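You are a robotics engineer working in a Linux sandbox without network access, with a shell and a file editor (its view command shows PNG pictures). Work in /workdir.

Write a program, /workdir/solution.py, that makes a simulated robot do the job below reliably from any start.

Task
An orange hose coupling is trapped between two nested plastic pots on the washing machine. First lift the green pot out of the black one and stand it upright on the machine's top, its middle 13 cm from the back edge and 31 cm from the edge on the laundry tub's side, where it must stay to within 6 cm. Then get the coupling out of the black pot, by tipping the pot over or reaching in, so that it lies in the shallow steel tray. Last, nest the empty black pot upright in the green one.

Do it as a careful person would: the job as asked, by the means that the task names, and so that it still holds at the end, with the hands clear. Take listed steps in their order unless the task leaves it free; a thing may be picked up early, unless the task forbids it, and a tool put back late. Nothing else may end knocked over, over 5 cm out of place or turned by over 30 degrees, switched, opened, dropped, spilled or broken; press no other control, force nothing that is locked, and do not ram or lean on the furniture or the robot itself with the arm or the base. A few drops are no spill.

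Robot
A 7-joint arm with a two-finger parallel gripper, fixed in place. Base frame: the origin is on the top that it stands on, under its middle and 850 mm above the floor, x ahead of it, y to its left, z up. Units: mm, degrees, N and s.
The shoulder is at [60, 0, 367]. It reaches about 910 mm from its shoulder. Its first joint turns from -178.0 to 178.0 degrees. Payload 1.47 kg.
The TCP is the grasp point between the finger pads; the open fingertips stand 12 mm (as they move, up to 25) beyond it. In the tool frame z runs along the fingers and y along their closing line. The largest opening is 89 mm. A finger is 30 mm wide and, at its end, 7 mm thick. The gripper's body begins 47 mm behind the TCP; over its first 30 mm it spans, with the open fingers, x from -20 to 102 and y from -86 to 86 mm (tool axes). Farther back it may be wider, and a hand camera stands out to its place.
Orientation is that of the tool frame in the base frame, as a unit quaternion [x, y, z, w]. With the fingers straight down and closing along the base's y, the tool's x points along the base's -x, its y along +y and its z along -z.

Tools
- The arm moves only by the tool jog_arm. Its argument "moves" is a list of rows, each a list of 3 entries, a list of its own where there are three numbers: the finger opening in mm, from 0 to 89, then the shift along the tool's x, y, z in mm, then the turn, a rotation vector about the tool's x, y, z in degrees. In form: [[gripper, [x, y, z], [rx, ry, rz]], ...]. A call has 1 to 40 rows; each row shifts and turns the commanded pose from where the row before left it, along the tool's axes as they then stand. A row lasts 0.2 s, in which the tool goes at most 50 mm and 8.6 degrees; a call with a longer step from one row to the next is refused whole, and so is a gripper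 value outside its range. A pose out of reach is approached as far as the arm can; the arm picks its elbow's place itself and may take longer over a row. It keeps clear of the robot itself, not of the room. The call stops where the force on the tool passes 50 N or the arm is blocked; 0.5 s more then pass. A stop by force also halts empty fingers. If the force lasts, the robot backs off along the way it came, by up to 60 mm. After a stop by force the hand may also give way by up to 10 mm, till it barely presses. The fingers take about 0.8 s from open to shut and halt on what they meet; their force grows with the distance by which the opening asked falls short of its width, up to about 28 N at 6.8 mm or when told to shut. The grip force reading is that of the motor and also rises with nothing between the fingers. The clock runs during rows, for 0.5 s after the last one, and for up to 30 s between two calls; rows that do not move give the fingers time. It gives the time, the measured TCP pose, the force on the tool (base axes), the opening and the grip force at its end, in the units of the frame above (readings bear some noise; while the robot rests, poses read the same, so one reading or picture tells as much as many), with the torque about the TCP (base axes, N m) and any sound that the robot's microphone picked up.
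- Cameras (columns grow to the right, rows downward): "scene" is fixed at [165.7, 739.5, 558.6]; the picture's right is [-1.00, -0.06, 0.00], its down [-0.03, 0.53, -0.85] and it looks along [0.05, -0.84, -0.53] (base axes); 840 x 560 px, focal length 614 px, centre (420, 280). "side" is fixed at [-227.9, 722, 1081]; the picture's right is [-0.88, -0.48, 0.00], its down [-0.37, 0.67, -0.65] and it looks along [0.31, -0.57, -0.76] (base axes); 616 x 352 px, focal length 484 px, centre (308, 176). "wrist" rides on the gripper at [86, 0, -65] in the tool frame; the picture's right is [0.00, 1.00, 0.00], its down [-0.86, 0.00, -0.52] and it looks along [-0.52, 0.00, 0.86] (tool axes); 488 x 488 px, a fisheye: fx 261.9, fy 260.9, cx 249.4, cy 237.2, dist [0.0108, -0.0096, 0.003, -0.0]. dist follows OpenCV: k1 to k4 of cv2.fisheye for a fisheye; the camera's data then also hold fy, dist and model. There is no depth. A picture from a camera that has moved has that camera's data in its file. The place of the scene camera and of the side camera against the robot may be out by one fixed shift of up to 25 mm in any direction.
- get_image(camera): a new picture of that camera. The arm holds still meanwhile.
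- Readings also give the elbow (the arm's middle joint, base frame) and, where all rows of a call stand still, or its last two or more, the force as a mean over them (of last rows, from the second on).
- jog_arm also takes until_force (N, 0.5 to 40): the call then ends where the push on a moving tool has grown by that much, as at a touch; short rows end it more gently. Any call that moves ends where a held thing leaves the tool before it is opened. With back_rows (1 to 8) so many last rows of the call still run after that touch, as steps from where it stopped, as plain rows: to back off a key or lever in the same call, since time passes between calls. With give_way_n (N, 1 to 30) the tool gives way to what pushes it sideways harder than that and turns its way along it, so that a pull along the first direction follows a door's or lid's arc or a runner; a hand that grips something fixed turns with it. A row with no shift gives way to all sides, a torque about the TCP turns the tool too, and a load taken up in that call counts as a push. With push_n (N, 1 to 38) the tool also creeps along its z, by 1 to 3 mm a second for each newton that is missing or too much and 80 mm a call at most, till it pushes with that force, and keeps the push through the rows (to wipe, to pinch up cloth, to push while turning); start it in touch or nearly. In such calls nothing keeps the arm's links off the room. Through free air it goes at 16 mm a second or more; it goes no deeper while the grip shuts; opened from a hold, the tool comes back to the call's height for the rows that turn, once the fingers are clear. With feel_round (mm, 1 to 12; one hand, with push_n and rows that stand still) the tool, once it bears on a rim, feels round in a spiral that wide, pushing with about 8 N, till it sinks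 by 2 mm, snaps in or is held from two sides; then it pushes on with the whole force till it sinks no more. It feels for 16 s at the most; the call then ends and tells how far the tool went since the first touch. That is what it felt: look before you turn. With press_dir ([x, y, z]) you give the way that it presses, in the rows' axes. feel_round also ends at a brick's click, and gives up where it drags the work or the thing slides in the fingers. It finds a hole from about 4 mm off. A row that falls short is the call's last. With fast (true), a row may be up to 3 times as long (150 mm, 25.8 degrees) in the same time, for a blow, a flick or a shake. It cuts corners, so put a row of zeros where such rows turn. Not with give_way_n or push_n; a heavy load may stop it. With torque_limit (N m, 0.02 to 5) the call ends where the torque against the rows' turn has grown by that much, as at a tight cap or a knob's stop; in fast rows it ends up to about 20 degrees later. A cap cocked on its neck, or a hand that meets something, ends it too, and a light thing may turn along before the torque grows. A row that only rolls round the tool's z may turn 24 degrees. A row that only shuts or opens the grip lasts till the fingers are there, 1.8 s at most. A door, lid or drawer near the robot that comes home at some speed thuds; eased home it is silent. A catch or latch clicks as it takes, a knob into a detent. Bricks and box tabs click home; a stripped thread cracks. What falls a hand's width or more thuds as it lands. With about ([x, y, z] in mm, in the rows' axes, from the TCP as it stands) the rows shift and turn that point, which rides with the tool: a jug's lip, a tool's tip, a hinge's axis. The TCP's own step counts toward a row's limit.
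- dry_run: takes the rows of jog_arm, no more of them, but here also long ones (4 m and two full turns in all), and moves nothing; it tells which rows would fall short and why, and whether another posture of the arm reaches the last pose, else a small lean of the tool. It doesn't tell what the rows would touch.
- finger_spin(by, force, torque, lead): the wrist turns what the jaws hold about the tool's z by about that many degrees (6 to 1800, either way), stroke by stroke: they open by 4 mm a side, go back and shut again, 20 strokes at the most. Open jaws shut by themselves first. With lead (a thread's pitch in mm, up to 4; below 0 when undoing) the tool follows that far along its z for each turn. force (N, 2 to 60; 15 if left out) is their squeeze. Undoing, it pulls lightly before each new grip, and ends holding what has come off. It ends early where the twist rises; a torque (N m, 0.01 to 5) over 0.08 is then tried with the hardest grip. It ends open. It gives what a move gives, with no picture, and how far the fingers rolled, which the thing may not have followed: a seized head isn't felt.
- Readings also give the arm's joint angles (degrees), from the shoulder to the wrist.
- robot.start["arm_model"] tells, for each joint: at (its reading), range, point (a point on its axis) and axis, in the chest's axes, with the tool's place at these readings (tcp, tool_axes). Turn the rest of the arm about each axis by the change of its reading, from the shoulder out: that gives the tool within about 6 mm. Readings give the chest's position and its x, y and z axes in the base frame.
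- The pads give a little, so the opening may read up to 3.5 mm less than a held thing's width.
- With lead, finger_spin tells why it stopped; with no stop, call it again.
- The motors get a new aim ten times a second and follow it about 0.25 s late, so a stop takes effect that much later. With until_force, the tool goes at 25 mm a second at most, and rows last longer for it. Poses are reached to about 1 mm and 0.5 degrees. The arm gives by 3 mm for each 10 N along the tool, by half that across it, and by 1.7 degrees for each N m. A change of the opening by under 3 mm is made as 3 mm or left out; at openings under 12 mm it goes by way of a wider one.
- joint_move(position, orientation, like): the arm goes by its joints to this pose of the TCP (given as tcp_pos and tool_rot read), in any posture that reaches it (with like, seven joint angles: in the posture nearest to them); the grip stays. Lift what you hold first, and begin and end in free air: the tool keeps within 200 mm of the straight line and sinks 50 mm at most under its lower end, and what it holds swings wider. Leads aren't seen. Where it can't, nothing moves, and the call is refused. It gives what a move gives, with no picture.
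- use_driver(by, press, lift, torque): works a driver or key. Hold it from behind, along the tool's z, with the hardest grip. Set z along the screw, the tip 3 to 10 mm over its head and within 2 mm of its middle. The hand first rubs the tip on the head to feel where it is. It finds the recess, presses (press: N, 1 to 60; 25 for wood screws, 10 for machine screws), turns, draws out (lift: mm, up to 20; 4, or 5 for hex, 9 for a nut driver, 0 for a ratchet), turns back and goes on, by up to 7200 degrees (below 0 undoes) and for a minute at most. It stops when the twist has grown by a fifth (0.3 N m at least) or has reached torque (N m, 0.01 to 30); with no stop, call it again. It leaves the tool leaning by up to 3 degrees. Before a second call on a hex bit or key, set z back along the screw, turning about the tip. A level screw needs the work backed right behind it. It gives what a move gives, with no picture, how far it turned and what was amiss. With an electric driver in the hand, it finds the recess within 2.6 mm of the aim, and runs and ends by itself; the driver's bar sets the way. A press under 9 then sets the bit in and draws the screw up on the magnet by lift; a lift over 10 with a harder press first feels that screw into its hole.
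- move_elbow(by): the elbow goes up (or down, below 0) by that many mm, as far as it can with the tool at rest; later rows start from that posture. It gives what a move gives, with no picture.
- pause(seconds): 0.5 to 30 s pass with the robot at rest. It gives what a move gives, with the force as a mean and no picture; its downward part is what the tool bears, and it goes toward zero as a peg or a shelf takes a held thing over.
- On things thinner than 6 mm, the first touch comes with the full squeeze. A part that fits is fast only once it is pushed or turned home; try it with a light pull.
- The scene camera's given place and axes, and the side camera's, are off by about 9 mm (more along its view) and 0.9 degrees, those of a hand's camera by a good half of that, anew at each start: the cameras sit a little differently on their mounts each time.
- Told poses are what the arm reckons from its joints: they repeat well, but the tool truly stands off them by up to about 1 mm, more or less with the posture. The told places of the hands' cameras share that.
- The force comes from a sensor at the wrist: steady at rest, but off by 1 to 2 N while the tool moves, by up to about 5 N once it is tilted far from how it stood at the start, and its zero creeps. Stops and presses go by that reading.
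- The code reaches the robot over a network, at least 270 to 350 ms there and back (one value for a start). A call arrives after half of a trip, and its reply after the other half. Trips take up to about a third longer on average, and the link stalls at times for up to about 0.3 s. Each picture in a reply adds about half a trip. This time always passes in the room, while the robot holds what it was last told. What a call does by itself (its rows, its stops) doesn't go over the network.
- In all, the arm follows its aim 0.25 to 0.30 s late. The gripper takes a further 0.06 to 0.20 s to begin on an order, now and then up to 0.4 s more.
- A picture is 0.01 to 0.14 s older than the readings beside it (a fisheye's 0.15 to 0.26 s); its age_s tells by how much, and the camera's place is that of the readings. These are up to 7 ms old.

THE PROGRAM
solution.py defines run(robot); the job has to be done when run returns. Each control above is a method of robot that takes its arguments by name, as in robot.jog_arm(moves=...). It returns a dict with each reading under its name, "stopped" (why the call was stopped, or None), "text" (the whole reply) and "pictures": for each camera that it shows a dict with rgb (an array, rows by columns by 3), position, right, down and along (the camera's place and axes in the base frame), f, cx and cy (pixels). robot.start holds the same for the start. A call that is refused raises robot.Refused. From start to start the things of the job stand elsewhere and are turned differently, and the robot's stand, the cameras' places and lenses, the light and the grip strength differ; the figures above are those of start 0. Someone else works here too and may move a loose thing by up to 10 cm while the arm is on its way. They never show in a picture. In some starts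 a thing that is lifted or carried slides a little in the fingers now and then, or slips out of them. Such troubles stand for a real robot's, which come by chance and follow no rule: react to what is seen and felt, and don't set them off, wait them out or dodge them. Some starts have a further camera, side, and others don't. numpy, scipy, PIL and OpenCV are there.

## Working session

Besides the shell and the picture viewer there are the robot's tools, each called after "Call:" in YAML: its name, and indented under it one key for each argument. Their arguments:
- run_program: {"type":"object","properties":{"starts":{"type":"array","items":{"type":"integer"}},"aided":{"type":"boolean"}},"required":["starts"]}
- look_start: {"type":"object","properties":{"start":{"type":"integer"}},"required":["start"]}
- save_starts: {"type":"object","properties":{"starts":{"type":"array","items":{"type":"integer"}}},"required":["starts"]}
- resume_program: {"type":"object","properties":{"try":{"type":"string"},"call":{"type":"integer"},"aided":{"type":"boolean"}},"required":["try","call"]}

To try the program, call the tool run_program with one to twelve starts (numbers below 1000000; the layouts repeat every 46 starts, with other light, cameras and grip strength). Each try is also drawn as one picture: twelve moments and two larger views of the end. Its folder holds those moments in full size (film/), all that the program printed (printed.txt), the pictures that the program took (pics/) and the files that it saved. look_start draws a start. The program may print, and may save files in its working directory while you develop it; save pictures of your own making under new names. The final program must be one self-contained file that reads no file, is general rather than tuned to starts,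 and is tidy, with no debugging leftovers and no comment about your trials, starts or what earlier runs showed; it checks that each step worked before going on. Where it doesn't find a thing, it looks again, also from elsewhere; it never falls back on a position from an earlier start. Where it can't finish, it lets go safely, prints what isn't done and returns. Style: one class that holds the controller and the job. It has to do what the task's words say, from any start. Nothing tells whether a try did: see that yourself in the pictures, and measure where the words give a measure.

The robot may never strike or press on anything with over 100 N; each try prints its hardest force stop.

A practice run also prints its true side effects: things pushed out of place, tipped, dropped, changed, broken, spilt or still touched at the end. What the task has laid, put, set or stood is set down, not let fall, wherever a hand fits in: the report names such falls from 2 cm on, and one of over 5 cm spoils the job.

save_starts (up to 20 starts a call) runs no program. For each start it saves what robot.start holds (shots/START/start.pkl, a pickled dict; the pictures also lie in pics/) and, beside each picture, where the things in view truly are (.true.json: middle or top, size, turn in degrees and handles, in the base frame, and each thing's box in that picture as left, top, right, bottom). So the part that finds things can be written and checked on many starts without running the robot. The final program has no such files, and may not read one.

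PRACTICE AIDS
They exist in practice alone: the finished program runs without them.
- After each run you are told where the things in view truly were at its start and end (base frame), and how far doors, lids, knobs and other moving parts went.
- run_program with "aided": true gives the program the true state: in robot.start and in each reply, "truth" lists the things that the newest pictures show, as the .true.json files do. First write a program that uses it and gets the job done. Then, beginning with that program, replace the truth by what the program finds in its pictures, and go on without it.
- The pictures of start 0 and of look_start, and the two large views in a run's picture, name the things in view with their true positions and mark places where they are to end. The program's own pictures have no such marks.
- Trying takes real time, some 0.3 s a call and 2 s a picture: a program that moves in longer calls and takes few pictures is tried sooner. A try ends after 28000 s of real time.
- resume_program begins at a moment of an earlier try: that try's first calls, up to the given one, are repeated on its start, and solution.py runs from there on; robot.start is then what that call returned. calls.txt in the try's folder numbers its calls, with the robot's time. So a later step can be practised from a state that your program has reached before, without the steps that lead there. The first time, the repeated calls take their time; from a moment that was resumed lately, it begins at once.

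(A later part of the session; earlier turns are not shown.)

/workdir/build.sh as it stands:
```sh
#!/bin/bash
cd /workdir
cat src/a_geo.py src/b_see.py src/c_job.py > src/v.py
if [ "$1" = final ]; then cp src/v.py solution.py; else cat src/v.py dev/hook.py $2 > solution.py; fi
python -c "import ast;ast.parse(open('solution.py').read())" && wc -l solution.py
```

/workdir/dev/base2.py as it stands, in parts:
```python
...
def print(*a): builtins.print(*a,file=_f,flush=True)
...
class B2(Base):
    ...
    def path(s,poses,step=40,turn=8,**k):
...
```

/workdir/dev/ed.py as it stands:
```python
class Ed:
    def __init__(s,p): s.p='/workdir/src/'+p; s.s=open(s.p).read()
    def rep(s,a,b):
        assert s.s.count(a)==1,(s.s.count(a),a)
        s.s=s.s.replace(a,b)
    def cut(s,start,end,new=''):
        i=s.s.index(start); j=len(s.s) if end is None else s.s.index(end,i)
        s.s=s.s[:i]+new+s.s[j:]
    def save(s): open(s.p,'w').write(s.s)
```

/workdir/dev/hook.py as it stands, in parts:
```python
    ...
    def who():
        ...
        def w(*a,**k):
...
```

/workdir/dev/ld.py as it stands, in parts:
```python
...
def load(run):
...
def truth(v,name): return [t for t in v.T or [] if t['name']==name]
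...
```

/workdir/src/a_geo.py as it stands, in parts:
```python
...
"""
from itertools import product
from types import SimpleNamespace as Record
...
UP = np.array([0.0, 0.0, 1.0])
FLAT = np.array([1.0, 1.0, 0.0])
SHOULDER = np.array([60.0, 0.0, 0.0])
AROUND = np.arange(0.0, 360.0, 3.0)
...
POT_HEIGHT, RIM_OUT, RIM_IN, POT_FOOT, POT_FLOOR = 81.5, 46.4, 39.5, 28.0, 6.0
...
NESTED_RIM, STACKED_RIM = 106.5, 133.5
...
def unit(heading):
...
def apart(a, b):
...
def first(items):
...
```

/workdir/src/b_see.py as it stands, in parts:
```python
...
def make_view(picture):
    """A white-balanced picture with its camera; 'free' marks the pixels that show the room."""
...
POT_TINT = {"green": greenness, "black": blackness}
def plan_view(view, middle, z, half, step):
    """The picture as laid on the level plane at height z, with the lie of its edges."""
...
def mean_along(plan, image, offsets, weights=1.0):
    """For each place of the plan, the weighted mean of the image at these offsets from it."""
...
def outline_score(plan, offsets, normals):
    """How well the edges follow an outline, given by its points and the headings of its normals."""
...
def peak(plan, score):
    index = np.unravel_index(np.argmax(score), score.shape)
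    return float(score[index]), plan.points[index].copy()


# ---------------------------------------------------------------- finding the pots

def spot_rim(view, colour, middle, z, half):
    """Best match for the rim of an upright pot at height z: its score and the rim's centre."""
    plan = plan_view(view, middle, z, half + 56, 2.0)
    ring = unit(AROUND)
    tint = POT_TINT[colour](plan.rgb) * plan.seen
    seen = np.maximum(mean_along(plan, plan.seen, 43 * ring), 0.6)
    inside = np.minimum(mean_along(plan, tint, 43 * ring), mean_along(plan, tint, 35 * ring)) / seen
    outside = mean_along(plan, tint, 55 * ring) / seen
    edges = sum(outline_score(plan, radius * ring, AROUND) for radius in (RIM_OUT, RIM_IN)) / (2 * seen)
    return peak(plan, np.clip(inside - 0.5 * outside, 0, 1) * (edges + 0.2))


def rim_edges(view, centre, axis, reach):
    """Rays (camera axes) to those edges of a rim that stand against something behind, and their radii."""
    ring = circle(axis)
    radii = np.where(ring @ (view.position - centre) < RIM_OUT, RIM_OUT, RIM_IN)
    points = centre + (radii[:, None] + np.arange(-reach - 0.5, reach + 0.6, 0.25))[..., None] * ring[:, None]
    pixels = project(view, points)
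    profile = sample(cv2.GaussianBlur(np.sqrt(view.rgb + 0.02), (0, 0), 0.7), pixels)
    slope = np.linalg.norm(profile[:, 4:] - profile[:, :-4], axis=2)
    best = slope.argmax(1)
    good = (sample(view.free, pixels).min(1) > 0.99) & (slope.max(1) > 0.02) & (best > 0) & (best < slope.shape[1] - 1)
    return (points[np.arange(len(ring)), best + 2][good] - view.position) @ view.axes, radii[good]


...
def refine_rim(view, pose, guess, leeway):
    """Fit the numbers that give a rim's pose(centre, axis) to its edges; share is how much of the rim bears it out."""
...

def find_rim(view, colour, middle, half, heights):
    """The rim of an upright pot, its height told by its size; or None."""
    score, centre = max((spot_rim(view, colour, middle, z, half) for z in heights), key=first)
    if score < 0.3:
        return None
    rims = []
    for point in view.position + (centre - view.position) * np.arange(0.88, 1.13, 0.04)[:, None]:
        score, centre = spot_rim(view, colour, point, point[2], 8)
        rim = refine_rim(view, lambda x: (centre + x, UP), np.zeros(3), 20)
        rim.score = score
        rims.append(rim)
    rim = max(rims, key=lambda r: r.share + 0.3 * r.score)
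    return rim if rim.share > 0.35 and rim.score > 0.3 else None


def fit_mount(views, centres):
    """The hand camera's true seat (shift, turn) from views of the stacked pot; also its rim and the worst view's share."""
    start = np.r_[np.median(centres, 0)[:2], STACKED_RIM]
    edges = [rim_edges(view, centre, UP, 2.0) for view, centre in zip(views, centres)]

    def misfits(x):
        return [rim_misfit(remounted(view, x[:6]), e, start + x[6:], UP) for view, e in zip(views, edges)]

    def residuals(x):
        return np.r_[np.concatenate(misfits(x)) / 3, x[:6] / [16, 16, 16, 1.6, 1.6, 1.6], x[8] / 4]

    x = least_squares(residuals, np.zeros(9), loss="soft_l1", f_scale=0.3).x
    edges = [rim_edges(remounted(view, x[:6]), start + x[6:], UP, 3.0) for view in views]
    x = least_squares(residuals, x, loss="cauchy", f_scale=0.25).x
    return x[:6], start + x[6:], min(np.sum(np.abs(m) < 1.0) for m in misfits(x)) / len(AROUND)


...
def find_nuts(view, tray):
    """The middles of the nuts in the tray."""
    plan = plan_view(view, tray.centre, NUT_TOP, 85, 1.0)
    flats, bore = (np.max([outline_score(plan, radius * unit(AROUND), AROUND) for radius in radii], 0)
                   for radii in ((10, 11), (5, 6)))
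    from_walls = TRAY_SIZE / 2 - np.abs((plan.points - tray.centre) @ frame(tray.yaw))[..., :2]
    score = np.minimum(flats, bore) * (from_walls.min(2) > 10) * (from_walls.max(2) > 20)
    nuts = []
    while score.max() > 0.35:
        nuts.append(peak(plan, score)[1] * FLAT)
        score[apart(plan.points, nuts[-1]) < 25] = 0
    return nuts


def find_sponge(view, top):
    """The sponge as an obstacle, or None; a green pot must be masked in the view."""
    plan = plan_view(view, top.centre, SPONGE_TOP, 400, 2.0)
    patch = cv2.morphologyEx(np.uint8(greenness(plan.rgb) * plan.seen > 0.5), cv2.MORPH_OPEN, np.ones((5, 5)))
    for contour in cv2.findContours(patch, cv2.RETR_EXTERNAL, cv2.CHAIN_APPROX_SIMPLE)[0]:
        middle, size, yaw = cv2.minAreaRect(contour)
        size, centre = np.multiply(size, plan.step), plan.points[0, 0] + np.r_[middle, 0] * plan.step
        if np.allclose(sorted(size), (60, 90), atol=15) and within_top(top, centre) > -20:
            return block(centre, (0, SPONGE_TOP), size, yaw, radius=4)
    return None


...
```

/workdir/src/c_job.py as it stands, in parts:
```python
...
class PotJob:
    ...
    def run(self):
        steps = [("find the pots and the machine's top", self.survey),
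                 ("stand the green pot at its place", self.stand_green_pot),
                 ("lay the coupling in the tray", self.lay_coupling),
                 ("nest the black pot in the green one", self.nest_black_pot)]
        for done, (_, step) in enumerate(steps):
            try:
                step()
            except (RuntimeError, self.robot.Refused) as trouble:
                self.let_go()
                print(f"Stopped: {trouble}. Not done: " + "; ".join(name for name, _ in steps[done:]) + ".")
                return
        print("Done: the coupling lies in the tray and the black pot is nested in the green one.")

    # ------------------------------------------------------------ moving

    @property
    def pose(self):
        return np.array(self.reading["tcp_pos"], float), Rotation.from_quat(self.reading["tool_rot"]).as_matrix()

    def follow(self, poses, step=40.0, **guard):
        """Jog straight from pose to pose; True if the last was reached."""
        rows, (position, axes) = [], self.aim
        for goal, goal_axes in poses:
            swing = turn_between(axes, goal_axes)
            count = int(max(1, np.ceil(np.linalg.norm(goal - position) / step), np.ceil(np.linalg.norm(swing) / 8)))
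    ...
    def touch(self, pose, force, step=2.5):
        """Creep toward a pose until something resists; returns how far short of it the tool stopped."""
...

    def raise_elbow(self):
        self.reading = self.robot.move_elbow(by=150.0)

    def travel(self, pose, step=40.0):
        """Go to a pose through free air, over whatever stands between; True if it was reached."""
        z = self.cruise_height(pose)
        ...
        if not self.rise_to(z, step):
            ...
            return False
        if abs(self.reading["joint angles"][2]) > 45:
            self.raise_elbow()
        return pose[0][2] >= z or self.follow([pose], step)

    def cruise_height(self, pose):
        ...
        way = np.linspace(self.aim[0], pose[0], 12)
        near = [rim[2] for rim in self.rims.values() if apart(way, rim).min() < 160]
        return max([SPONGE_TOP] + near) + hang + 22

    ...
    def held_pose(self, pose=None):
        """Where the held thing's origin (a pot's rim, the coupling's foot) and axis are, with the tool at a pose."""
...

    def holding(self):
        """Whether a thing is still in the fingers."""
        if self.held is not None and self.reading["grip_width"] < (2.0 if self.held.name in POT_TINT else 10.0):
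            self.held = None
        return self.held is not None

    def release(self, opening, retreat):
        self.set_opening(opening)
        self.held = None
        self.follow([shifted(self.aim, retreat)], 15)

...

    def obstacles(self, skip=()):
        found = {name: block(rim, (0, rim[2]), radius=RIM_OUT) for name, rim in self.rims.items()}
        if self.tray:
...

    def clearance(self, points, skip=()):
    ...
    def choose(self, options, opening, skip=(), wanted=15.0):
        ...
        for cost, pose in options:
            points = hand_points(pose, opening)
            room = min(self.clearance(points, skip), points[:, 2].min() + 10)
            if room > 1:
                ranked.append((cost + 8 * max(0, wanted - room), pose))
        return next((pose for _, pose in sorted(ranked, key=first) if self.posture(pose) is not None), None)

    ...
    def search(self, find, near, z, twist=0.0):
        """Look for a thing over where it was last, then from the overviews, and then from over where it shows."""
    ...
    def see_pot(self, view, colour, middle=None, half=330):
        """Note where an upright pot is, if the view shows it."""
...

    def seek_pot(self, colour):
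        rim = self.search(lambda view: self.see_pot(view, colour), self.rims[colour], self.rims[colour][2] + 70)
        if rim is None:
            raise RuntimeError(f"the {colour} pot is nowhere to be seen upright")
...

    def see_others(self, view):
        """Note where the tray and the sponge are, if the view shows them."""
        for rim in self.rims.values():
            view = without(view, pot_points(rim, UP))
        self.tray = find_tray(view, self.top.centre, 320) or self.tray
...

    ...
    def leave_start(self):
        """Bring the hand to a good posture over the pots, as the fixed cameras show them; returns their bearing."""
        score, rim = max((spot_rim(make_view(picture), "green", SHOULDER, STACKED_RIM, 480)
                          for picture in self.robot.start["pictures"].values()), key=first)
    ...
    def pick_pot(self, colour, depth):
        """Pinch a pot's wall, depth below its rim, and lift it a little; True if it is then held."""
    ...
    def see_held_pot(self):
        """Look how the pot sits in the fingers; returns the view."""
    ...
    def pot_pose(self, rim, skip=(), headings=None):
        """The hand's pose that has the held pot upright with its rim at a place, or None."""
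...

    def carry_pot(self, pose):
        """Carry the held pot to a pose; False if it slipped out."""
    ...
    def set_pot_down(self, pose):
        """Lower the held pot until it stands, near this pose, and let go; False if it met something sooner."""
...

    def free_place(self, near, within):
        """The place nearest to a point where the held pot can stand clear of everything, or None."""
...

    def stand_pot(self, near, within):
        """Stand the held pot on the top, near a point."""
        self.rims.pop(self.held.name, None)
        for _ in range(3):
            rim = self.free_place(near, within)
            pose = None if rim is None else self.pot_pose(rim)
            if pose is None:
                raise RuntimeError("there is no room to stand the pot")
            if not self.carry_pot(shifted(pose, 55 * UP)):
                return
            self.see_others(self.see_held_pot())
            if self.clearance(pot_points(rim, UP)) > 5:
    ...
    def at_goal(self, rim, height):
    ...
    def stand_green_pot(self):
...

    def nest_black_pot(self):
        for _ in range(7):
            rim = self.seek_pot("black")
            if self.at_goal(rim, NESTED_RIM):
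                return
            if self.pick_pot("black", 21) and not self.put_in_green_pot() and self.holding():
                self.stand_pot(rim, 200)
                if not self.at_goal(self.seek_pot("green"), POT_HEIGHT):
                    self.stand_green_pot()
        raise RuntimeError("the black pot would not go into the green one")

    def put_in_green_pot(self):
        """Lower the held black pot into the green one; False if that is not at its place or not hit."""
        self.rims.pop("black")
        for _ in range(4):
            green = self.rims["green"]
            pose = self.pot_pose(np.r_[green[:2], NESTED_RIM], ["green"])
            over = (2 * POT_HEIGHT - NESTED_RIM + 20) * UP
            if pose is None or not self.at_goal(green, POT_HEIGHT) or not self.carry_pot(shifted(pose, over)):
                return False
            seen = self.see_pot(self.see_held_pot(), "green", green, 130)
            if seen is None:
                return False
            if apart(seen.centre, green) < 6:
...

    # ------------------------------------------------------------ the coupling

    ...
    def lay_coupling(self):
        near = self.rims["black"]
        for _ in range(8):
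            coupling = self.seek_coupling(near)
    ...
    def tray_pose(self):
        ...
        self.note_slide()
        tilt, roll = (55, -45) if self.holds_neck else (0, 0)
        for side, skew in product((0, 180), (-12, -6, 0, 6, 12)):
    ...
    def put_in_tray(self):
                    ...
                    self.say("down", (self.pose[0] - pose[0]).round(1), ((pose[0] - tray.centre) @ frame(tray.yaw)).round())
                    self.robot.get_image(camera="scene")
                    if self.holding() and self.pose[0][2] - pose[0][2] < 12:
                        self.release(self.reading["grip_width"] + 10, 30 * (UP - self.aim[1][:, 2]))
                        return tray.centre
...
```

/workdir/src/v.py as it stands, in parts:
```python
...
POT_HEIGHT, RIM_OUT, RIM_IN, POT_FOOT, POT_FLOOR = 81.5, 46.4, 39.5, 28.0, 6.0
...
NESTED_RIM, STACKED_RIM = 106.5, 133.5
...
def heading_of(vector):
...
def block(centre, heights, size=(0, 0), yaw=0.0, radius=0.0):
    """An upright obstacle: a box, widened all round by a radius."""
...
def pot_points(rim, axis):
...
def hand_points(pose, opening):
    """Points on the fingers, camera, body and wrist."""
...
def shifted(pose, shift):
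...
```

```bash
cd /workdir && python - <<'E'
import sys; sys.path.insert(0,'/workdir/dev')
from ed import Ed
b=Ed('b_see.py')
b.cut("def spot_rim(","def rim_edges(",'''def rim_scores(view, colour, middle, z, half, step=2.0):
    """A plan at height z, and how well the rim of an upright pot matches round each of its places."""
    plan = plan_view(view, middle, z, half + 56, step)
    ring = unit(AROUND)
    tint = POT_TINT[colour](plan.rgb) * plan.seen
    seen = np.maximum(mean_along(plan, plan.seen, 43 * ring), 0.6)
    inside = mean_along(plan, tint, np.r_[42 * ring, 36 * ring, 30 * ring]) / seen
    outside = mean_along(plan, tint, 55 * ring) / seen
    edges = sum(outline_score(plan, radius * ring, AROUND) for radius in (RIM_OUT, RIM_IN)) / (2 * seen)
    within = np.all(np.abs(plan.points - middle)[..., :2] <= half, 2)
    return plan, np.clip(inside - 0.5 * outside, 0, 1) * (edges + 0.2) * within


''')
b.rep('''# ---------------------------------------------------------------- finding the pots''','''def peaks(plan, score, least, spacing):
    """The peaks above a least score, best first."""
    while score.max() > least:
        best = peak(plan, score)
        score = score * (apart(plan.points, best[1]) > spacing)
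        yield best


# ---------------------------------------------------------------- finding the pots''')
b.rep("points[index].copy()\n\n\n","points[index].copy()\n\n\n")
b.cut("def find_rim(","def fit_mount(",'''def find_rim(view, colour, middle, half, heights):
    """The rim of an upright pot, its height told by its size; or None."""
    rims = []
    for z in heights:
        for _, spot in islice(peaks(*rim_scores(view, colour, middle, z, half), 0.3, 40), 3):
            for point in view.position + (spot - view.position) * np.arange(0.91, 1.1, 0.03)[:, None]:
                centre = peak(*rim_scores(view, colour, point, point[2], 6))[1]
                rim = refine_rim(view, lambda x: (centre + x, UP), np.zeros(3), 20)
                rim.score = rim_scores(view, colour, rim.centre, rim.centre[2], 1, 1.0)[1].max()
                if rim.share > 0.35 and rim.score > 0.4 and abs(rim.centre[2] - z) < 20:
                    rims.append(rim)
    return max(rims, key=lambda rim: rim.share + rim.score, default=None)


''')
b.cut("    nuts = []\n    while","\n\ndef find_sponge",'''    return [nut * FLAT for _, nut in peaks(plan, score, 0.35, 25)]
''')
b.save()
a=Ed('a_geo.py'); a.rep("import product","import islice, product"); a.save()
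c=Ed('c_job.py')
c.rep('''max((spot_rim(make_view(picture), "green", SHOULDER, STACKED_RIM, 480)''','''max((peak(*rim_scores(make_view(picture), "green", SHOULDER, STACKED_RIM, 480))''')
c.save()
E
./build.sh
cat > dev/t_rim.py <<'E'
import sys,time; sys.path.insert(0,'/workdir/dev')
from ld import *
for run in sys.argv[1:]:
    V=load(run); top=[t for v in V for t in truth(v,'washing machine top')][0]; mid=np.array(top['top'])
    for i,v in enumerate(V):
        if v.cam!='wrist' or 'held' in v.who or 'survey' in v.who: continue
        pots=truth(v,'plastic pot'); out=[]
        for col,H in (('green',(81.5,133.5)),('black',(81.5,106.5))):
            t=time.time(); r=find_rim(v,col,mid,330,H); t=time.time()-t
            if r is None: out.append(f'{col[0]} None'); continue
            e=min((r.centre-np.array(p['centre'])-[0,0,40.7] for p in pots),key=np.linalg.norm)
            out.append(f'{col[0]} {"BAD" if np.linalg.norm(e)>5 else ""}{e.round().astype(int).tolist()} {r.share:.2f} {r.score:.2f}')
        print(run[-3:],i,v.who[:24],*out,[int(np.degrees(np.arccos(((q:=(np.array(p['centre'])+40*UP-v.position)@v.axes)[2])/np.linalg.norm(q)))) for p in pots],f'{t:.1f}s')
E
python dev/t_rim.py 010_start0 010_start12 010_start15
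```

```text
1163 solution.py
rt0 6 pick_pot<stand_green_pot g [-1, 1, -1] 0.84 0.86 b None [15, 9] 0.7s
rt0 8 look_down_on<search<seek g [-1, 1, -1] 1.00 1.12 b None [29, 79] 1.2s
rt0 9 look_down_on<search<seek g None b [0, 1, 0] 1.00 1.00 [79, 28] 1.7s
rt0 10 take_coupling<pick_by_ne g None b [0, 0, 0] 0.75 0.95 [51, 4] 1.0s
rt0 11 look_down_on<search<put_ g None b None [90, 27] 1.0s
rt0 12 put_in_tray<lay_coupling g None b None [58, 49] 1.6s
rt0 14 look_down_on<search<seek g None b None [82, 26] 1.6s
rt0 15 look_down_on<search<seek g None b BAD[-3, 5, -3] 0.39 0.66 [87, 28] 1.5s
rt0 16 look_down_on<search<seek g None b [0, 1, -1] 1.00 1.00 [79, 28] 1.8s
rt0 17 pick_pot<nest_black_pot g None b [0, 1, -1] 0.89 0.96 [47, 14] 0.9s
rt0 20 look_down_on<search<seek g [-1, 1, -1] 1.00 1.13 b None [29, 81] 1.2s
rt0 21 look_down_on<search<seek g None b [0, 1, 0] 1.00 0.99 [71, 28] 0.7s
rt0 22 pick_pot<nest_black_pot g None b [0, 1, -1] 0.89 0.99 [47, 14] 0.4s
rt0 23 look_down_on<search<seek g None b [0, 1, -1] 0.93 0.89 [42, 8] 1.1s
rt0 24 look_down_on<search<seek g None b [0, 1, 0] 1.00 0.91 [41, 27] 0.6s
rt0 25 search<seek_pot<nest_bla g BAD[3, -14, -16] 0.57 0.81 b [1, 2, -2] 0.92 1.02 [29, 22] 1.1s
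rt0 26 look_down_on<search<seek g None b [0, 1, 0] 1.00 0.92 [41, 27] 0.9s
rt0 27 search<seek_pot<nest_bla g BAD[-1, -6, -10] 0.87 0.95 b BAD[5, -1, -6] 0.49 0.58 [29, 23] 1.7s
t12 6 pick_pot<stand_green_pot g [0, -1, 0] 0.86 1.02 b None [17, 11] 1.2s
t12 8 look_down_on<search<seek g [1, -2, 0] 1.00 1.11 b None [29, 78] 0.7s
t12 9 look_down_on<search<seek g None b [2, -1, 1] 0.89 1.00 [52, 31] 1.2s
t12 10 take_coupling<pick_by_ne g None b [0, -1, 0] 0.78 1.02 [52, 4] 1.8s
t12 11 look_down_on<search<put_ g None b None [84, 29] 1.0s
t12 12 put_in_tray<lay_coupling g None b None [49, 51] 1.0s
t12 14 look_down_on<search<seek g BAD[-3, -5, -2] 0.68 0.81 b [2, 2, 0] 0.59 0.89 [47, 50] 0.7s
t12 15 look_down_on<search<seek g BAD[-4, -5, -2] 0.77 0.86 b [0, 3, -1] 0.47 0.52 [46, 54] 1.1s
t12 16 look_down_on<search<seek g None b [1, -1, 0] 1.00 1.01 [53, 27] 1.2s
t12 17 pick_pot<nest_black_pot g None b [0, -1, 0] 0.82 1.02 [48, 16] 1.0s
t12 19 look_down_on<search<seek g None b [1, -2, 1] 1.00 1.07 [29, 29] 1.5s
t15 6 pick_pot<stand_green_pot g [-1, 1, 0] 0.81 0.90 b None [16, 11] 1.8s
t15 8 look_down_on<search<seek g [0, 2, 0] 0.98 1.04 b None [30, 36] 1.5s
t15 9 look_down_on<search<seek g None b [0, 1, 0] 1.00 1.11 [94, 30] 1.2s
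t15 10 take_coupling<pick_by_ne g None b [-1, 1, 0] 0.76 1.05 [54, 3] 1.4s
t15 11 look_down_on<search<put_ g None b None [79, 29] 0.7s
t15 12 put_in_tray<lay_coupling g [1, 1, -1] 1.00 0.96 b None [36, 50] 0.6s
t15 14 look_down_on<search<seek g None b [-2, 3, -1] 0.49 0.80 [73, 25] 1.4s
t15 15 look_down_on<search<seek g None b BAD[-1, 7, -3] 0.38 0.44 [68, 28] 1.2s
t15 16 look_down_on<search<seek g None b [-1, 1, 0] 1.00 1.13 [94, 29] 1.2s
t15 17 pick_pot<nest_black_pot g [0, -4, -2] 0.40 0.74 b [-1, 1, 0] 0.88 1.09 [50, 16] 1.2s
t15 19 look_down_on<search<seek g None b [0, 3, 0] 0.97 1.05 [30, 30] 0.9s
```

```bash
cd /workdir && python - <<'E'
import sys; sys.path.insert(0,'/workdir/dev')
from ed import Ed
c=Ed('c_job.py')
c.rep('''                 ("nest the black pot in the green one", self.nest_black_pot)]''','''                 ("nest the black pot in the green one", self.nest_black_pot),
                 ("check the tray and take the hand away", self.finish)]''')
c.rep('''        print("Done: the coupling lies in the tray and the black pot is nested in the green one.")
''','''        print("Done: the coupling lies in the tray and the black pot is nested in the green one.")

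    def finish(self):
        self.lay_coupling()
        self.travel(self.overviews[0])
''')
c.rep('''    def raise_elbow(self):
        self.reading = self.robot.move_elbow(by=150.0)

''','')
c.rep('''        if abs(self.reading["joint angles"][2]) > 45:
            self.raise_elbow()
''','''        if abs(self.reading["joint angles"][2]) > 55:
            self.reading = self.robot.move_elbow(by=150.0)
''')
c.rep("near = [rim[2] for rim in self.rims.values() if","near = [rim[2] for rim in self.standing_pots().values() if")
c.cut("    def holding(self):","    def release(",'''    def holding(self):
        """Whether a thing is still in the fingers; if it has just left them, it is taken to be below."""
        if self.held is not None and self.reading["grip_width"] < (2.0 if self.held.name in POT_TINT else 10.0):
            if self.held.name in POT_TINT:
                self.rims[self.held.name] = np.r_[self.held_pose()[0][:2], POT_HEIGHT]
            self.held = None
        return self.held is not None

''')
c.rep('''    def obstacles(self, skip=()):
        found = {name: block(rim, (0, rim[2]), radius=RIM_OUT) for name, rim in self.rims.items()}''','''    def standing_pots(self):
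        return {name: rim for name, rim in self.rims.items() if not self.holding() or name != self.held.name}

    def obstacles(self, skip=()):
        found = {name: block(rim, (0, rim[2]), radius=RIM_OUT) for name, rim in self.standing_pots().items()}''')
c.rep('''        for rim in self.rims.values():
            view = without''','''        for rim in self.standing_pots().values():
            view = without''')
c.rep('''    def seek_pot(self, colour):
        rim = self.search(lambda view: self.see_pot(view, colour), self.rims[colour], self.rims[colour][2] + 70)''','''    def seek_pot(self, colour):
        z = self.rims[colour][2] + (115 if self.holding() else 70)
        rim = self.search(lambda view: self.see_pot(view, colour), self.rims[colour], z)''')
c.cut("    def carry_pot(self, pose):","    def free_place(",'''    def set_pot_down(self, rim, above, skip=()):
        """Carry the held pot over a place and lower it there; True if it then stands with its rim at that place."""
        pose = self.pot_pose(rim, skip)
        if pose is None or not self.travel(shifted(pose, above * UP), 25) or not self.holding():
            return False
        self.see_others(self.see_held_pot())
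        pose = self.pot_pose(rim, skip, [(0, heading_of(pose[1][:, 1]) + 90)])
        if pose is None or self.clearance(pot_points(rim, UP), skip) < 3 or not self.follow([shifted(pose, above * UP)], 10):
            return False
        lowest = shifted(pose, -14 * UP)
        short = self.touch(lowest, 3)
        if short > 27 and self.holding():
            short = self.touch(lowest, 4)
        if not self.holding():
            return False
        if not 2 < short < 36:
            self.follow([shifted(pose, above * UP)], 10)
            return False
        self.rims[self.held.name] = rim
        self.release(30, -60 * self.aim[1][:, 2])
        return True

''')
c.cut("    def stand_pot(self, near, within):","    @property\n    def goal",'''    def stand_pot(self, near, within):
        """Stand the held pot on the top, near a point."""
        for _ in range(4):
            rim = self.free_place(near, within)
            if rim is None:
                raise RuntimeError("there is no room to stand the pot")
            if self.set_pot_down(rim, 45) or not self.holding():
                return
        raise RuntimeError("the pot meets something before it stands")

''')
c.cut("    def nest_black_pot(self):","    # ------------------------------------------------------------ the coupling",'''    def nest_black_pot(self):
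        for _ in range(7):
            rim = self.seek_pot("black")
            if self.at_goal(rim, NESTED_RIM):
                return
            if self.pick_pot("black", 21):
                self.put_in_green_pot()
            if self.holding():
                self.stand_pot(rim, 250)
                if not self.at_goal(self.seek_pot("green"), POT_HEIGHT):
                    self.stand_green_pot()
        raise RuntimeError("the black pot would not go into the green one")

    def put_in_green_pot(self):
        """Lower the held black pot into the green one, provided that this stands at its place."""
        for _ in range(3):
            green = self.seek_pot("green")
            if not self.holding() or not self.at_goal(green, POT_HEIGHT):
                return
            if self.set_pot_down(np.r_[green[:2], NESTED_RIM], 82, ["green"]) or not self.holding():
                return

''')
c.rep("                self.raise_elbow()\n","")
c.rep("(55, -45) if","(53, -45) if")
c.rep('self.reading["grip_width"] + 10, 30','self.reading["grip_width"] + 8, 30')
c.rep('''                    self.robot.get_image(camera="scene")\n''','')
c.rep('''        near = self.rims["black"]
        for _ in range(8):''','''        near = self.coupling.centre if self.coupling else self.rims["black"]
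        for _ in range(8):''')
c.rep('''            points = hand_points(pose, opening)
            room = min(self.clearance(points, skip), points[:, 2].min() + 10)
''','''            points = hand_points(pose, opening)
            room = min(self.clearance(points, skip), points[:, 2].min() + 10)
            if self.holding():
                room = min(room, self.clearance(pose[0] + self.held.points @ pose[1].T, skip))
''')
c.save()
E
./build.sh
cat > dev/sumry.py <<'E'
import sys,glob,re
for d in sorted(glob.glob(f'/workdir/runs/{sys.argv[1]}_start*'),key=lambda d:int(d.split('start')[1])):
    L=open(d+'/out.txt').read().splitlines()
    print('==',d.split('/')[-1],open(d+'/printed.txt').read().strip()[:70],'| pics',sum(l.startswith('PIC') for l in L),'| w',[re.search(r' w([\d.]+)',l)[1] for l in L if ' set_opening<grasp' in l],[re.search(r' w([\d.]+)',l)[1] for l in L if ' touch<set_pot' in l or 'touch<put_in' in l])
    for l in L:
        if 'REFUSED' in l or (re.search(r'\] \S',l.split(' w')[-1]) and l[0].isdigit() and 'touch<set_pot' not in l and 'touch<put_in' not in l) or ' mov ' in l or (' joi ' in l and 'leave_start' not in l) or '# down' in l and abs(float(l.split(']')[0].split()[-1]))>5: print('   ',l[:190])
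E
```

```text
1153 solution.py
```

Call:
run_program:
  starts: [0,1,2,3,4,5,6,7,8,9,10,11]
  aided: true

```text
start 0: the program ran to its end; ended at 225 s after 82 calls; force stops 0; side effects: none; picture: runs/011_start0/film.png
truly, at the start (base frame, mm): plastic pot middle [173.0, 252.0, 93.0], turned -135.0 degrees; washing machine top top [180.0, -67.0, 0.0], turned -135.0 degrees; parts tray middle [300.0, 110.0, 11.0], turned -135.0 degrees; plastic pot middle [172.0, 252.0, 41.0], turned -135.0 degrees; sponge middle [413.0, -3.0, 16.0]; tap spout middle [759.0, 273.0, 280.0], turned to 0.0 degrees (shut 0.0, open 60.0); hex nut middle [304.0, 108.0, 8.0], turned -115.0 degrees; hex nut middle [317.0, 142.0, 8.0], turned -135.0 degrees; hex nut middle [269.0, 94.0, 8.0], turned -95.0 degrees; cold tap middle [770.0, 173.0, 81.0], turned to 0.0 degrees (shut 0.0, open 85.0)
truly, at the end (base frame, mm): plastic pot middle [288.0, -176.0, 41.0], turned 138.0 degrees; washing machine top top [180.0, -67.0, 0.0], turned -135.0 degrees; hose coupling middle [304.0, 82.0, 19.0], turned 125.0 degrees; parts tray middle [302.0, 110.0, 11.0], turned -136.0 degrees; plastic pot middle [288.0, -176.0, 66.0], turned 138.0 degrees; hex nut middle [271.0, 94.0, 8.0], turned -96.0 degrees; hex nut middle [321.0, 141.0, 8.0], turned -136.0 degrees; hex nut middle [307.0, 107.0, 8.0], turned -117.0 degrees
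truly, parts that move: tap spout turns from 0 (shut) to 60 (open) degrees: 0 at the start, 0 to 0 on the way, 0 at the end; cold tap turns from 0 (shut) to 85 (open) degrees: 0 at the start, 0 to 0 on the way, 0 at the end; washing machine soap drawer slides from 0 (shut) to 200 (open) mm: 0 at the start, 0 to 0 on the way, 0 at the end; washing machine program dial turns from 0 (shut) to 315 (open) degrees: 0 at the start, 0 to 0 on the way, 0 at the end
Done: the coupling lies in the tray and the black pot is nested in the green one.

start 1: the program ran to its end; ended at 232 s after 87 calls; force stops 0; side effects: none; picture: runs/011_start1/film.png
truly, at the start (base frame, mm): plastic pot middle [186.0, 228.0, 93.0], turned -135.0 degrees; washing machine top top [180.0, 4.0, 0.0], turned -135.0 degrees; parts tray middle [313.0, 87.0, 11.0], turned -135.0 degrees; plastic pot middle [186.0, 228.0, 41.0], turned -135.0 degrees; hex nut middle [283.0, 71.0, 8.0], turned -95.0 degrees; hex nut middle [317.0, 84.0, 8.0], turned -115.0 degrees; hex nut middle [331.0, 119.0, 8.0], turned -135.0 degrees; sponge middle [426.0, -26.0, 16.0]; washing machine program dial middle [-21.0, 212.0, -73.0], turned to 0.0 degrees (shut 0.0, open 315.0); washing machine soap drawer middle [172.0, 275.0, -80.0], slid to 0.0 (shut 0.0, open 200.0); hand towel middle [209.0, -272.0, 447.0], its own corners [[287.0, -186.0, 334.0], [123.0, -336.0, 339.0], [137.0, -352.0, 332.0], [294.0, -200.0, 338.0]], 6% lying open
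truly, at the end (base frame, mm): plastic pot middle [279.0, -104.0, 41.0], turned 139.0 degrees; washing machine top top [180.0, 4.0, 0.0], turned -135.0 degrees; hose coupling middle [312.0, 58.0, 19.0], turned 124.0 degrees; parts tray middle [315.0, 87.0, 11.0], turned -136.0 degrees; plastic pot middle [279.0, -104.0, 66.0], turned 139.0 degrees; hex nut middle [284.0, 71.0, 8.0], turned -96.0 degrees; hex nut middle [333.0, 118.0, 8.0], turned -136.0 degrees; hex nut middle [320.0, 84.0, 8.0], turned -115.0 degrees
truly, parts that move: washing machine program dial turns from 0 (shut) to 315 (open) degrees: 0 at the start, 0 to 0 on the way, 0 at the end; washing machine soap drawer slides from 0 (shut) to 200 (open) mm: 0 at the start, 0 to 0 on the way, 0 at the end
Done: the coupling lies in the tray and the black pot is nested in the green one.

start 2: the program ran to its end; ended at 208 s after 81 calls; force stops 0; side effects: none; picture: runs/011_start2/film.png
truly, at the start (base frame, mm): plastic pot middle [235.0, 331.0, 93.0], turned -135.0 degrees; washing machine top top [251.0, 4.0, 0.0], turned -135.0 degrees; parts tray middle [362.0, 190.0, 11.0], turned -135.0 degrees; plastic pot middle [235.0, 331.0, 41.0], turned -135.0 degrees; hex nut middle [380.0, 221.0, 8.0], turned -135.0 degrees; hex nut middle [366.0, 187.0, 8.0], turned -115.0 degrees; hex nut middle [332.0, 173.0, 8.0], turned -95.0 degrees; sponge middle [475.0, 76.0, 16.0]; tap spout middle [830.0, 344.0, 280.0], turned to 0.0 degrees (shut 0.0, open 60.0)
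truly, at the end (base frame, mm): plastic pot middle [348.0, -108.0, 41.0], turned 141.0 degrees; washing machine top top [251.0, 4.0, 0.0], turned -135.0 degrees; hose coupling middle [356.0, 160.0, 20.0], turned 137.0 degrees; parts tray middle [365.0, 189.0, 11.0], turned -135.0 degrees; plastic pot middle [348.0, -108.0, 66.0], turned 141.0 degrees; hex nut middle [333.0, 174.0, 8.0], turned -95.0 degrees; hex nut middle [369.0, 187.0, 8.0], turned -115.0 degrees
truly, parts that move: tap spout turns from 0 (shut) to 60 (open) degrees: 0 at the start, 0 to 0 on the way, 0 at the end; washing machine soap drawer slides from 0 (shut) to 200 (open) mm: 0 at the start, 0 to 0 on the way, 0 at the end; washing machine program dial turns from 0 (shut) to 315 (open) degrees: 0 at the start, 0 to 0 on the way, 0 at the end; washing machine power button slides from 0 (shut) to 2 (open) mm: -0 at the start, -0 to -0 on the way, -0 at the end
Done: the coupling lies in the tray and the black pot is nested in the green one.

start 3: the program ran to its end; ended at 233 s after 83 calls; force stops 0; side effects: none; picture: runs/011_start3/film.png
truly, at the start (base frame, mm): plastic pot middle [200.0, 242.0, 93.0], turned -135.0 degrees; washing machine top top [216.0, 39.0, 0.0], turned -135.0 degrees; parts tray middle [327.0, 101.0, 11.0], turned -135.0 degrees; plastic pot middle [200.0, 243.0, 41.0], turned -135.0 degrees; hand towel middle [245.0, -236.0, 447.0], its own corners [[330.0, -160.0, 334.0], [159.0, -301.0, 339.0], [174.0, -317.0, 332.0], [331.0, -166.0, 338.0]], 6% lying open; sponge middle [441.0, -12.0, 16.0]; hex nut middle [297.0, 85.0, 8.0], turned -95.0 degrees; hex nut middle [332.0, 98.0, 8.0], turned -115.0 degrees; hex nut middle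 [345.0, 133.0, 8.0], turned -135.0 degrees
truly, at the end (base frame, mm): plastic pot middle [304.0, -73.0, 41.0], turned 147.0 degrees; washing machine top top [216.0, 39.0, 0.0], turned -135.0 degrees; hose coupling middle [322.0, 70.0, 20.0], turned 142.0 degrees; parts tray middle [330.0, 100.0, 11.0], turned -134.0 degrees; plastic pot middle [304.0, -72.0, 66.0], turned 147.0 degrees; hex nut middle [299.0, 84.0, 8.0], turned -95.0 degrees; hex nut middle [347.0, 132.0, 8.0], turned -134.0 degrees; hex nut middle [334.0, 98.0, 8.0], turned -115.0 degrees; hand towel middle [245.0, -236.0, 447.0], its own corners [[323.0, -152.0, 334.0], [160.0, -301.0, 339.0], [174.0, -317.0, 332.0], [330.0, -165.0, 338.0]], 6% lying open
truly, parts that move: washing machine soap drawer slides from 0 (shut) to 200 (open) mm: 0 at the start, 0 to 0 on the way, 0 at the end; washing machine program dial turns from 0 (shut) to 315 (open) degrees: 0 at the start, 0 to 0 on the way, 0 at the end; washing machine power button slides from 0 (shut) to 2 (open) mm: -0 at the start, -0 to -0 on the way, -0 at the end; washing machine start button slides from 0 (shut) to 2 (open) mm: -0 at the start, -0 to -0 on the way, -0 at the end
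Done: the coupling lies in the tray and the black pot is nested in the green one.

start 4: the program ran to its end; ended at 215 s after 82 calls; force stops 0; side effects: none; picture: runs/011_start4/film.png
truly, at the start (base frame, mm): plastic pot middle [292.0, 203.0, 93.0], turned -135.0 degrees; washing machine top top [216.0, -32.0, 0.0], turned -135.0 degrees; parts tray middle [419.0, 62.0, 11.0], turned -135.0 degrees; plastic pot middle [292.0, 203.0, 41.0], turned -135.0 degrees; hand towel middle [244.0, -307.0, 447.0], its own corners [[322.0, -221.0, 334.0], [159.0, -371.0, 339.0], [173.0, -387.0, 332.0], [330.0, -235.0, 338.0]], 6% lying open; sponge middle [532.0, -52.0, 16.0]; hex nut middle [389.0, 45.0, 8.0], turned -95.0 degrees; hex nut middle [424.0, 59.0, 8.0], turned -115.0 degrees; hex nut middle [437.0, 93.0, 8.0], turned -135.0 degrees
truly, at the end (base frame, mm): plastic pot middle [314.0, -138.0, 41.0], turned 154.0 degrees; washing machine top top [216.0, -32.0, 0.0], turned -135.0 degrees; hose coupling middle [424.0, 31.0, 19.0], turned 122.0 degrees; parts tray middle [422.0, 61.0, 11.0], turned -135.0 degrees; plastic pot middle [314.0, -138.0, 66.0], turned 154.0 degrees; hex nut middle [392.0, 45.0, 8.0], turned -95.0 degrees
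truly, parts that move: washing machine soap drawer slides from 0 (shut) to 200 (open) mm: 0 at the start, 0 to 0 on the way, 0 at the end; washing machine program dial turns from 0 (shut) to 315 (open) degrees: 0 at the start, 0 to 0 on the way, 0 at the end; washing machine power button slides from 0 (shut) to 2 (open) mm: -0 at the start, -0 to -0 on the way, -0 at the end; cold tap turns from 0 (shut) to 85 (open) degrees: 0 at the start, 0 to 0 on the way, 0 at the end
Done: the coupling lies in the tray and the black pot is nested in the green one.

start 5: the program ran to its end; ended at 221 s after 82 calls; force stops 0; side effects: none; picture: runs/011_start5/film.png
truly, at the start (base frame, mm): plastic pot middle [199.0, 296.0, 93.0], turned -135.0 degrees; washing machine top top [216.0, -32.0, 0.0], turned -135.0 degrees; parts tray middle [326.0, 155.0, 11.0], turned -135.0 degrees; plastic pot middle [199.0, 296.0, 41.0], turned -135.0 degrees; hex nut middle [330.0, 152.0, 8.0], turned -115.0 degrees; hex nut middle [296.0, 139.0, 8.0], turned -95.0 degrees; hex nut middle [344.0, 187.0, 8.0], turned -135.0 degrees; sponge middle [439.0, 42.0, 16.0]; hand towel middle [244.0, -307.0, 447.0], its own corners [[322.0, -221.0, 334.0], [159.0, -371.0, 339.0], [173.0, -387.0, 332.0], [330.0, -235.0, 338.0]], 6% lying open
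truly, at the end (base frame, mm): plastic pot middle [314.0, -146.0, 41.0], turned 132.0 degrees; washing machine top top [216.0, -32.0, 0.0], turned -135.0 degrees; hose coupling middle [323.0, 124.0, 19.0], turned 130.0 degrees; parts tray middle [328.0, 154.0, 11.0], turned -135.0 degrees; plastic pot middle [314.0, -145.0, 66.0], turned 132.0 degrees; hex nut middle [297.0, 138.0, 8.0], turned -95.0 degrees; hex nut middle [332.0, 151.0, 8.0], turned -115.0 degrees; hex nut middle [345.0, 186.0, 8.0], turned -135.0 degrees
truly, parts that move: washing machine soap drawer slides from 0 (shut) to 200 (open) mm: 0 at the start, 0 to 0 on the way, 0 at the end; washing machine program dial turns from 0 (shut) to 315 (open) degrees: 0 at the start, 0 to 0 on the way, 0 at the end; washing machine power button slides from 0 (shut) to 2 (open) mm: -0 at the start, -0 to -0 on the way, -0 at the end
Done: the coupling lies in the tray and the black pot is nested in the green one.

start 6: the program ran to its end; ended at 214 s after 83 calls; force stops 0; side effects: none; picture: runs/011_start6/film.png
truly, at the start (base frame, mm): plastic pot middle [237.0, 208.0, 93.0], turned -135.0 degrees; washing machine top top [251.0, 4.0, 0.0], turned -135.0 degrees; parts tray middle [364.0, 67.0, 11.0], turned -135.0 degrees; plastic pot middle [237.0, 209.0, 41.0], turned -135.0 degrees; hex nut middle [382.0, 99.0, 8.0], turned -135.0 degrees; hex nut middle [334.0, 51.0, 8.0], turned -95.0 degrees; hex nut middle [368.0, 64.0, 8.0], turned -115.0 degrees; washing machine soap drawer middle [242.0, 275.0, -80.0], slid to 0.0 (shut 0.0, open 200.0)
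truly, at the end (base frame, mm): plastic pot middle [341.0, -103.0, 41.0], turned 157.0 degrees; washing machine top top [251.0, 4.0, 0.0], turned -135.0 degrees; hose coupling middle [365.0, 39.0, 19.0], turned 129.0 degrees; parts tray middle [365.0, 67.0, 11.0], turned -135.0 degrees; plastic pot middle [341.0, -103.0, 67.0], turned 154.0 degrees; hex nut middle [334.0, 51.0, 8.0], turned -95.0 degrees; hex nut middle [382.0, 99.0, 8.0], turned -135.0 degrees; hex nut middle [369.0, 66.0, 8.0], turned -112.0 degrees
truly, parts that move: washing machine soap drawer slides from 0 (shut) to 200 (open) mm: 0 at the start, 0 to 0 on the way, 0 at the end; washing machine program dial turns from 0 (shut) to 315 (open) degrees: 0 at the start, 0 to 0 on the way, 0 at the end
Done: the coupling lies in the tray and the black pot is nested in the green one.

start 7: the program ran to its end; ended at 79 s after 30 calls; force stops 0; side effects: plastic pot tipped; picture: runs/011_start7/film.png
truly, at the start (base frame, mm): plastic pot middle [259.0, 231.0, 93.0], turned -135.0 degrees; washing machine top top [180.0, -67.0, 0.0], turned -135.0 degrees; parts tray middle [387.0, 90.0, 11.0], turned -135.0 degrees; plastic pot middle [259.0, 231.0, 41.0], turned -135.0 degrees; hand towel middle [209.0, -342.0, 447.0], its own corners [[287.0, -257.0, 334.0], [123.0, -407.0, 339.0], [138.0, -422.0, 332.0], [294.0, -271.0, 338.0]], 6% lying open; hex nut middle [356.0, 74.0, 8.0], turned -95.0 degrees; sponge middle [500.0, -23.0, 16.0]; hex nut middle [391.0, 87.0, 8.0], turned -115.0 degrees; hex nut middle [404.0, 122.0, 8.0], turned -135.0 degrees
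truly, at the end (base frame, mm): plastic pot middle [334.0, -27.0, 36.0], turned 173.0 degrees; washing machine top top [180.0, -67.0, 0.0], turned -135.0 degrees; hose coupling middle [259.0, 231.0, 29.0], turned -90.0 degrees; parts tray middle [387.0, 90.0, 11.0], turned -135.0 degrees; plastic pot middle [259.0, 231.0, 41.0], turned -135.0 degrees; hand towel middle [209.0, -342.0, 447.0], its own corners [[287.0, -257.0, 334.0], [123.0, -407.0, 339.0], [138.0, -422.0, 332.0], [294.0, -271.0, 338.0]], 6% lying open; hex nut middle [356.0, 74.0, 8.0], turned -95.0 degrees; hex nut middle [391.0, 87.0, 8.0], turned -115.0 degrees; hex nut middle [404.0, 122.0, 8.0], turned -135.0 degrees; sponge middle [500.0, -23.0, 16.0]
truly, parts that move: washing machine soap drawer slides from 0 (shut) to 200 (open) mm: 0 at the start, 0 to 0 on the way, 0 at the end; washing machine program dial turns from 0 (shut) to 315 (open) degrees: 0 at the start, 0 to 0 on the way, 0 at the end
Stopped: the green pot is nowhere to be seen upright. Not done: stand the green pot at its place; lay the coupling in the tray; nest the black pot in the green one; check the tray and take the hand away.

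start 8: the program ran to its end; ended at 220 s after 81 calls; force stops 0; side effects: none; picture: runs/011_start8/film.png
truly, at the start (base frame, mm): plastic pot middle [206.0, 288.0, 93.0], turned -135.0 degrees; washing machine top top [216.0, -32.0, 0.0], turned -135.0 degrees; parts tray middle [334.0, 147.0, 11.0], turned -135.0 degrees; plastic pot middle [206.0, 289.0, 41.0], turned -135.0 degrees; tap spout middle [795.0, 308.0, 280.0], turned to 0.0 degrees (shut 0.0, open 60.0); hex nut middle [351.0, 179.0, 8.0], turned -135.0 degrees; hex nut middle [338.0, 144.0, 8.0], turned -115.0 degrees; hex nut middle [303.0, 131.0, 8.0], turned -95.0 degrees
truly, at the end (base frame, mm): plastic pot middle [312.0, -138.0, 41.0], turned 145.0 degrees; washing machine top top [216.0, -32.0, 0.0], turned -135.0 degrees; hose coupling middle [332.0, 118.0, 19.0], turned 123.0 degrees; parts tray middle [335.0, 146.0, 11.0], turned -135.0 degrees; plastic pot middle [312.0, -138.0, 68.0], turned 139.0 degrees; hex nut middle [304.0, 130.0, 8.0], turned -95.0 degrees; hex nut middle [339.0, 144.0, 8.0], turned -115.0 degrees; hex nut middle [352.0, 178.0, 8.0], turned -135.0 degrees
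truly, parts that move: tap spout turns from 0 (shut) to 60 (open) degrees: 0 at the start, 0 to 0 on the way, 0 at the end; washing machine soap drawer slides from 0 (shut) to 200 (open) mm: 0 at the start, 0 to 0 on the way, 0 at the end; washing machine program dial turns from 0 (shut) to 315 (open) degrees: 0 at the start, 0 to 0 on the way, 0 at the end; washing machine power button slides from 0 (shut) to 2 (open) mm: -0 at the start, -0 to -0 on the way, -0 at the end; cold tap turns from 0 (shut) to 85 (open) degrees: 0 at the start, 0 to 0 on the way, 0 at the end
Done: the coupling lies in the tray and the black pot is nested in the green one.

start 9: the program ran to its end; ended at 122 s after 43 calls; force stops 0; side effects: none; picture: runs/011_start9/film.png
truly, at the start (base frame, mm): plastic pot middle [229.0, 201.0, 93.0], turned -135.0 degrees; washing machine top top [251.0, 4.0, 0.0], turned -135.0 degrees; parts tray middle [356.0, 59.0, 11.0], turned -135.0 degrees; plastic pot middle [229.0, 201.0, 41.0], turned -135.0 degrees; hex nut middle [374.0, 91.0, 8.0], turned -135.0 degrees; tap spout middle [830.0, 344.0, 280.0], turned to 0.0 degrees (shut 0.0, open 60.0)
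truly, at the end (base frame, mm): plastic pot middle [336.0, -103.0, 41.0], turned 154.0 degrees; washing machine top top [251.0, 4.0, 0.0], turned -135.0 degrees; hose coupling middle [229.0, 201.0, 29.0], turned -90.0 degrees; parts tray middle [356.0, 59.0, 11.0], turned -135.0 degrees; plastic pot middle [229.0, 201.0, 41.0], turned -135.0 degrees; washing machine program dial middle [50.0, 212.0, -73.0], turned to 0.0 degrees (shut 0.0, open 315.0); washing machine soap drawer middle [242.0, 275.0, -80.0], slid to 0.0 (shut 0.0, open 200.0); hex nut middle [326.0, 43.0, 8.0], turned -95.0 degrees; hex nut middle [374.0, 91.0, 8.0], turned -135.0 degrees; hex nut middle [361.0, 57.0, 8.0], turned -115.0 degrees; washing machine power button middle [-54.0, 96.0, -89.0], slid to -0.0 (shut 0.0, open 2.0); washing machine start button middle [-128.0, 22.0, -89.0], slid to -0.0 (shut 0.0, open 2.0)
truly, parts that move: tap spout turns from 0 (shut) to 60 (open) degrees: 0 at the start, 0 to 0 on the way, 0 at the end; washing machine soap drawer slides from 0 (shut) to 200 (open) mm: 0 at the start, 0 to 0 on the way, 0 at the end; washing machine program dial turns from 0 (shut) to 315 (open) degrees: 0 at the start, 0 to 0 on the way, 0 at the end; washing machine power button slides from 0 (shut) to 2 (open) mm: -0 at the start, -0 to -0 on the way, -0 at the end; washing machine start button slides from 0 (shut) to 2 (open) mm: -0 at the start, -0 to -0 on the way, -0 at the end
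Stopped: the coupling is nowhere to be seen. Not done: lay the coupling in the tray; nest the black pot in the green one; check the tray and take the hand away.

start 10: the program ran to its end; ended at 212 s after 82 calls; force stops 0; side effects: none; picture: runs/011_start10/film.png
truly, at the start (base frame, mm): plastic pot middle [243.0, 214.0, 93.0], turned -135.0 degrees; washing machine top top [251.0, 4.0, 0.0], turned -135.0 degrees; parts tray middle [370.0, 73.0, 11.0], turned -135.0 degrees; plastic pot middle [243.0, 214.0, 41.0], turned -135.0 degrees; hand towel middle [280.0, -272.0, 447.0], its own corners [[357.0, -186.0, 334.0], [194.0, -336.0, 339.0], [208.0, -352.0, 332.0], [365.0, -200.0, 338.0]], 6% lying open; hex nut middle [339.0, 57.0, 8.0], turned -95.0 degrees; hex nut middle [374.0, 70.0, 8.0], turned -115.0 degrees; hex nut middle [387.0, 105.0, 8.0], turned -135.0 degrees; sponge middle [483.0, -40.0, 16.0]
truly, at the end (base frame, mm): plastic pot middle [347.0, -108.0, 41.0], turned 157.0 degrees; washing machine top top [251.0, 4.0, 0.0], turned -135.0 degrees; hose coupling middle [382.0, 46.0, 17.0], turned 124.0 degrees; parts tray middle [372.0, 72.0, 11.0], turned -135.0 degrees; plastic pot middle [347.0, -107.0, 66.0], turned 156.0 degrees; hex nut middle [341.0, 56.0, 8.0], turned -95.0 degrees; hex nut middle [389.0, 104.0, 8.0], turned -135.0 degrees
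truly, parts that move: washing machine soap drawer slides from 0 (shut) to 200 (open) mm: 0 at the start, 0 to 0 on the way, 0 at the end; washing machine program dial turns from 0 (shut) to 315 (open) degrees: 0 at the start, 0 to 0 on the way, 0 at the end; washing machine power button slides from 0 (shut) to 2 (open) mm: -0 at the start, -0 to -0 on the way, -0 at the end; washing machine start button slides from 0 (shut) to 2 (open) mm: -0 at the start, -0 to -0 on the way, -0 at the end
Done: the coupling lies in the tray and the black pot is nested in the green one.

start 11: the program ran to its end; ended at 213 s after 81 calls; force stops 0; side effects: none; picture: runs/011_start11/film.png
truly, at the start (base frame, mm): plastic pot middle [296.0, 199.0, 93.0], turned -135.0 degrees; washing machine top top [216.0, -32.0, 0.0], turned -135.0 degrees; parts tray middle [424.0, 57.0, 11.0], turned -135.0 degrees; plastic pot middle [296.0, 199.0, 41.0], turned -135.0 degrees; hex nut middle [441.0, 89.0, 8.0], turned -135.0 degrees; hex nut middle [393.0, 41.0, 8.0], turned -95.0 degrees; hex nut middle [428.0, 55.0, 8.0], turned -115.0 degrees; sponge middle [537.0, -56.0, 16.0]
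truly, at the end (base frame, mm): plastic pot middle [308.0, -144.0, 41.0], turned 154.0 degrees; washing machine top top [216.0, -32.0, 0.0], turned -135.0 degrees; hose coupling middle [438.0, 31.0, 17.0], turned 119.0 degrees; parts tray middle [426.0, 57.0, 11.0], turned -135.0 degrees; plastic pot middle [308.0, -144.0, 66.0], turned 154.0 degrees; hex nut middle [396.0, 40.0, 8.0], turned -95.0 degrees
truly, parts that move: washing machine soap drawer slides from 0 (shut) to 200 (open) mm: 0 at the start, 0 to 0 on the way, 0 at the end; washing machine program dial turns from 0 (shut) to 315 (open) degrees: 0 at the start, 0 to 0 on the way, 0 at the end; washing machine power button slides from 0 (shut) to 2 (open) mm: -0 at the start, -0 to -0 on the way, -0 at the end
Done: the coupling lies in the tray and the black pot is nested in the green one.
```

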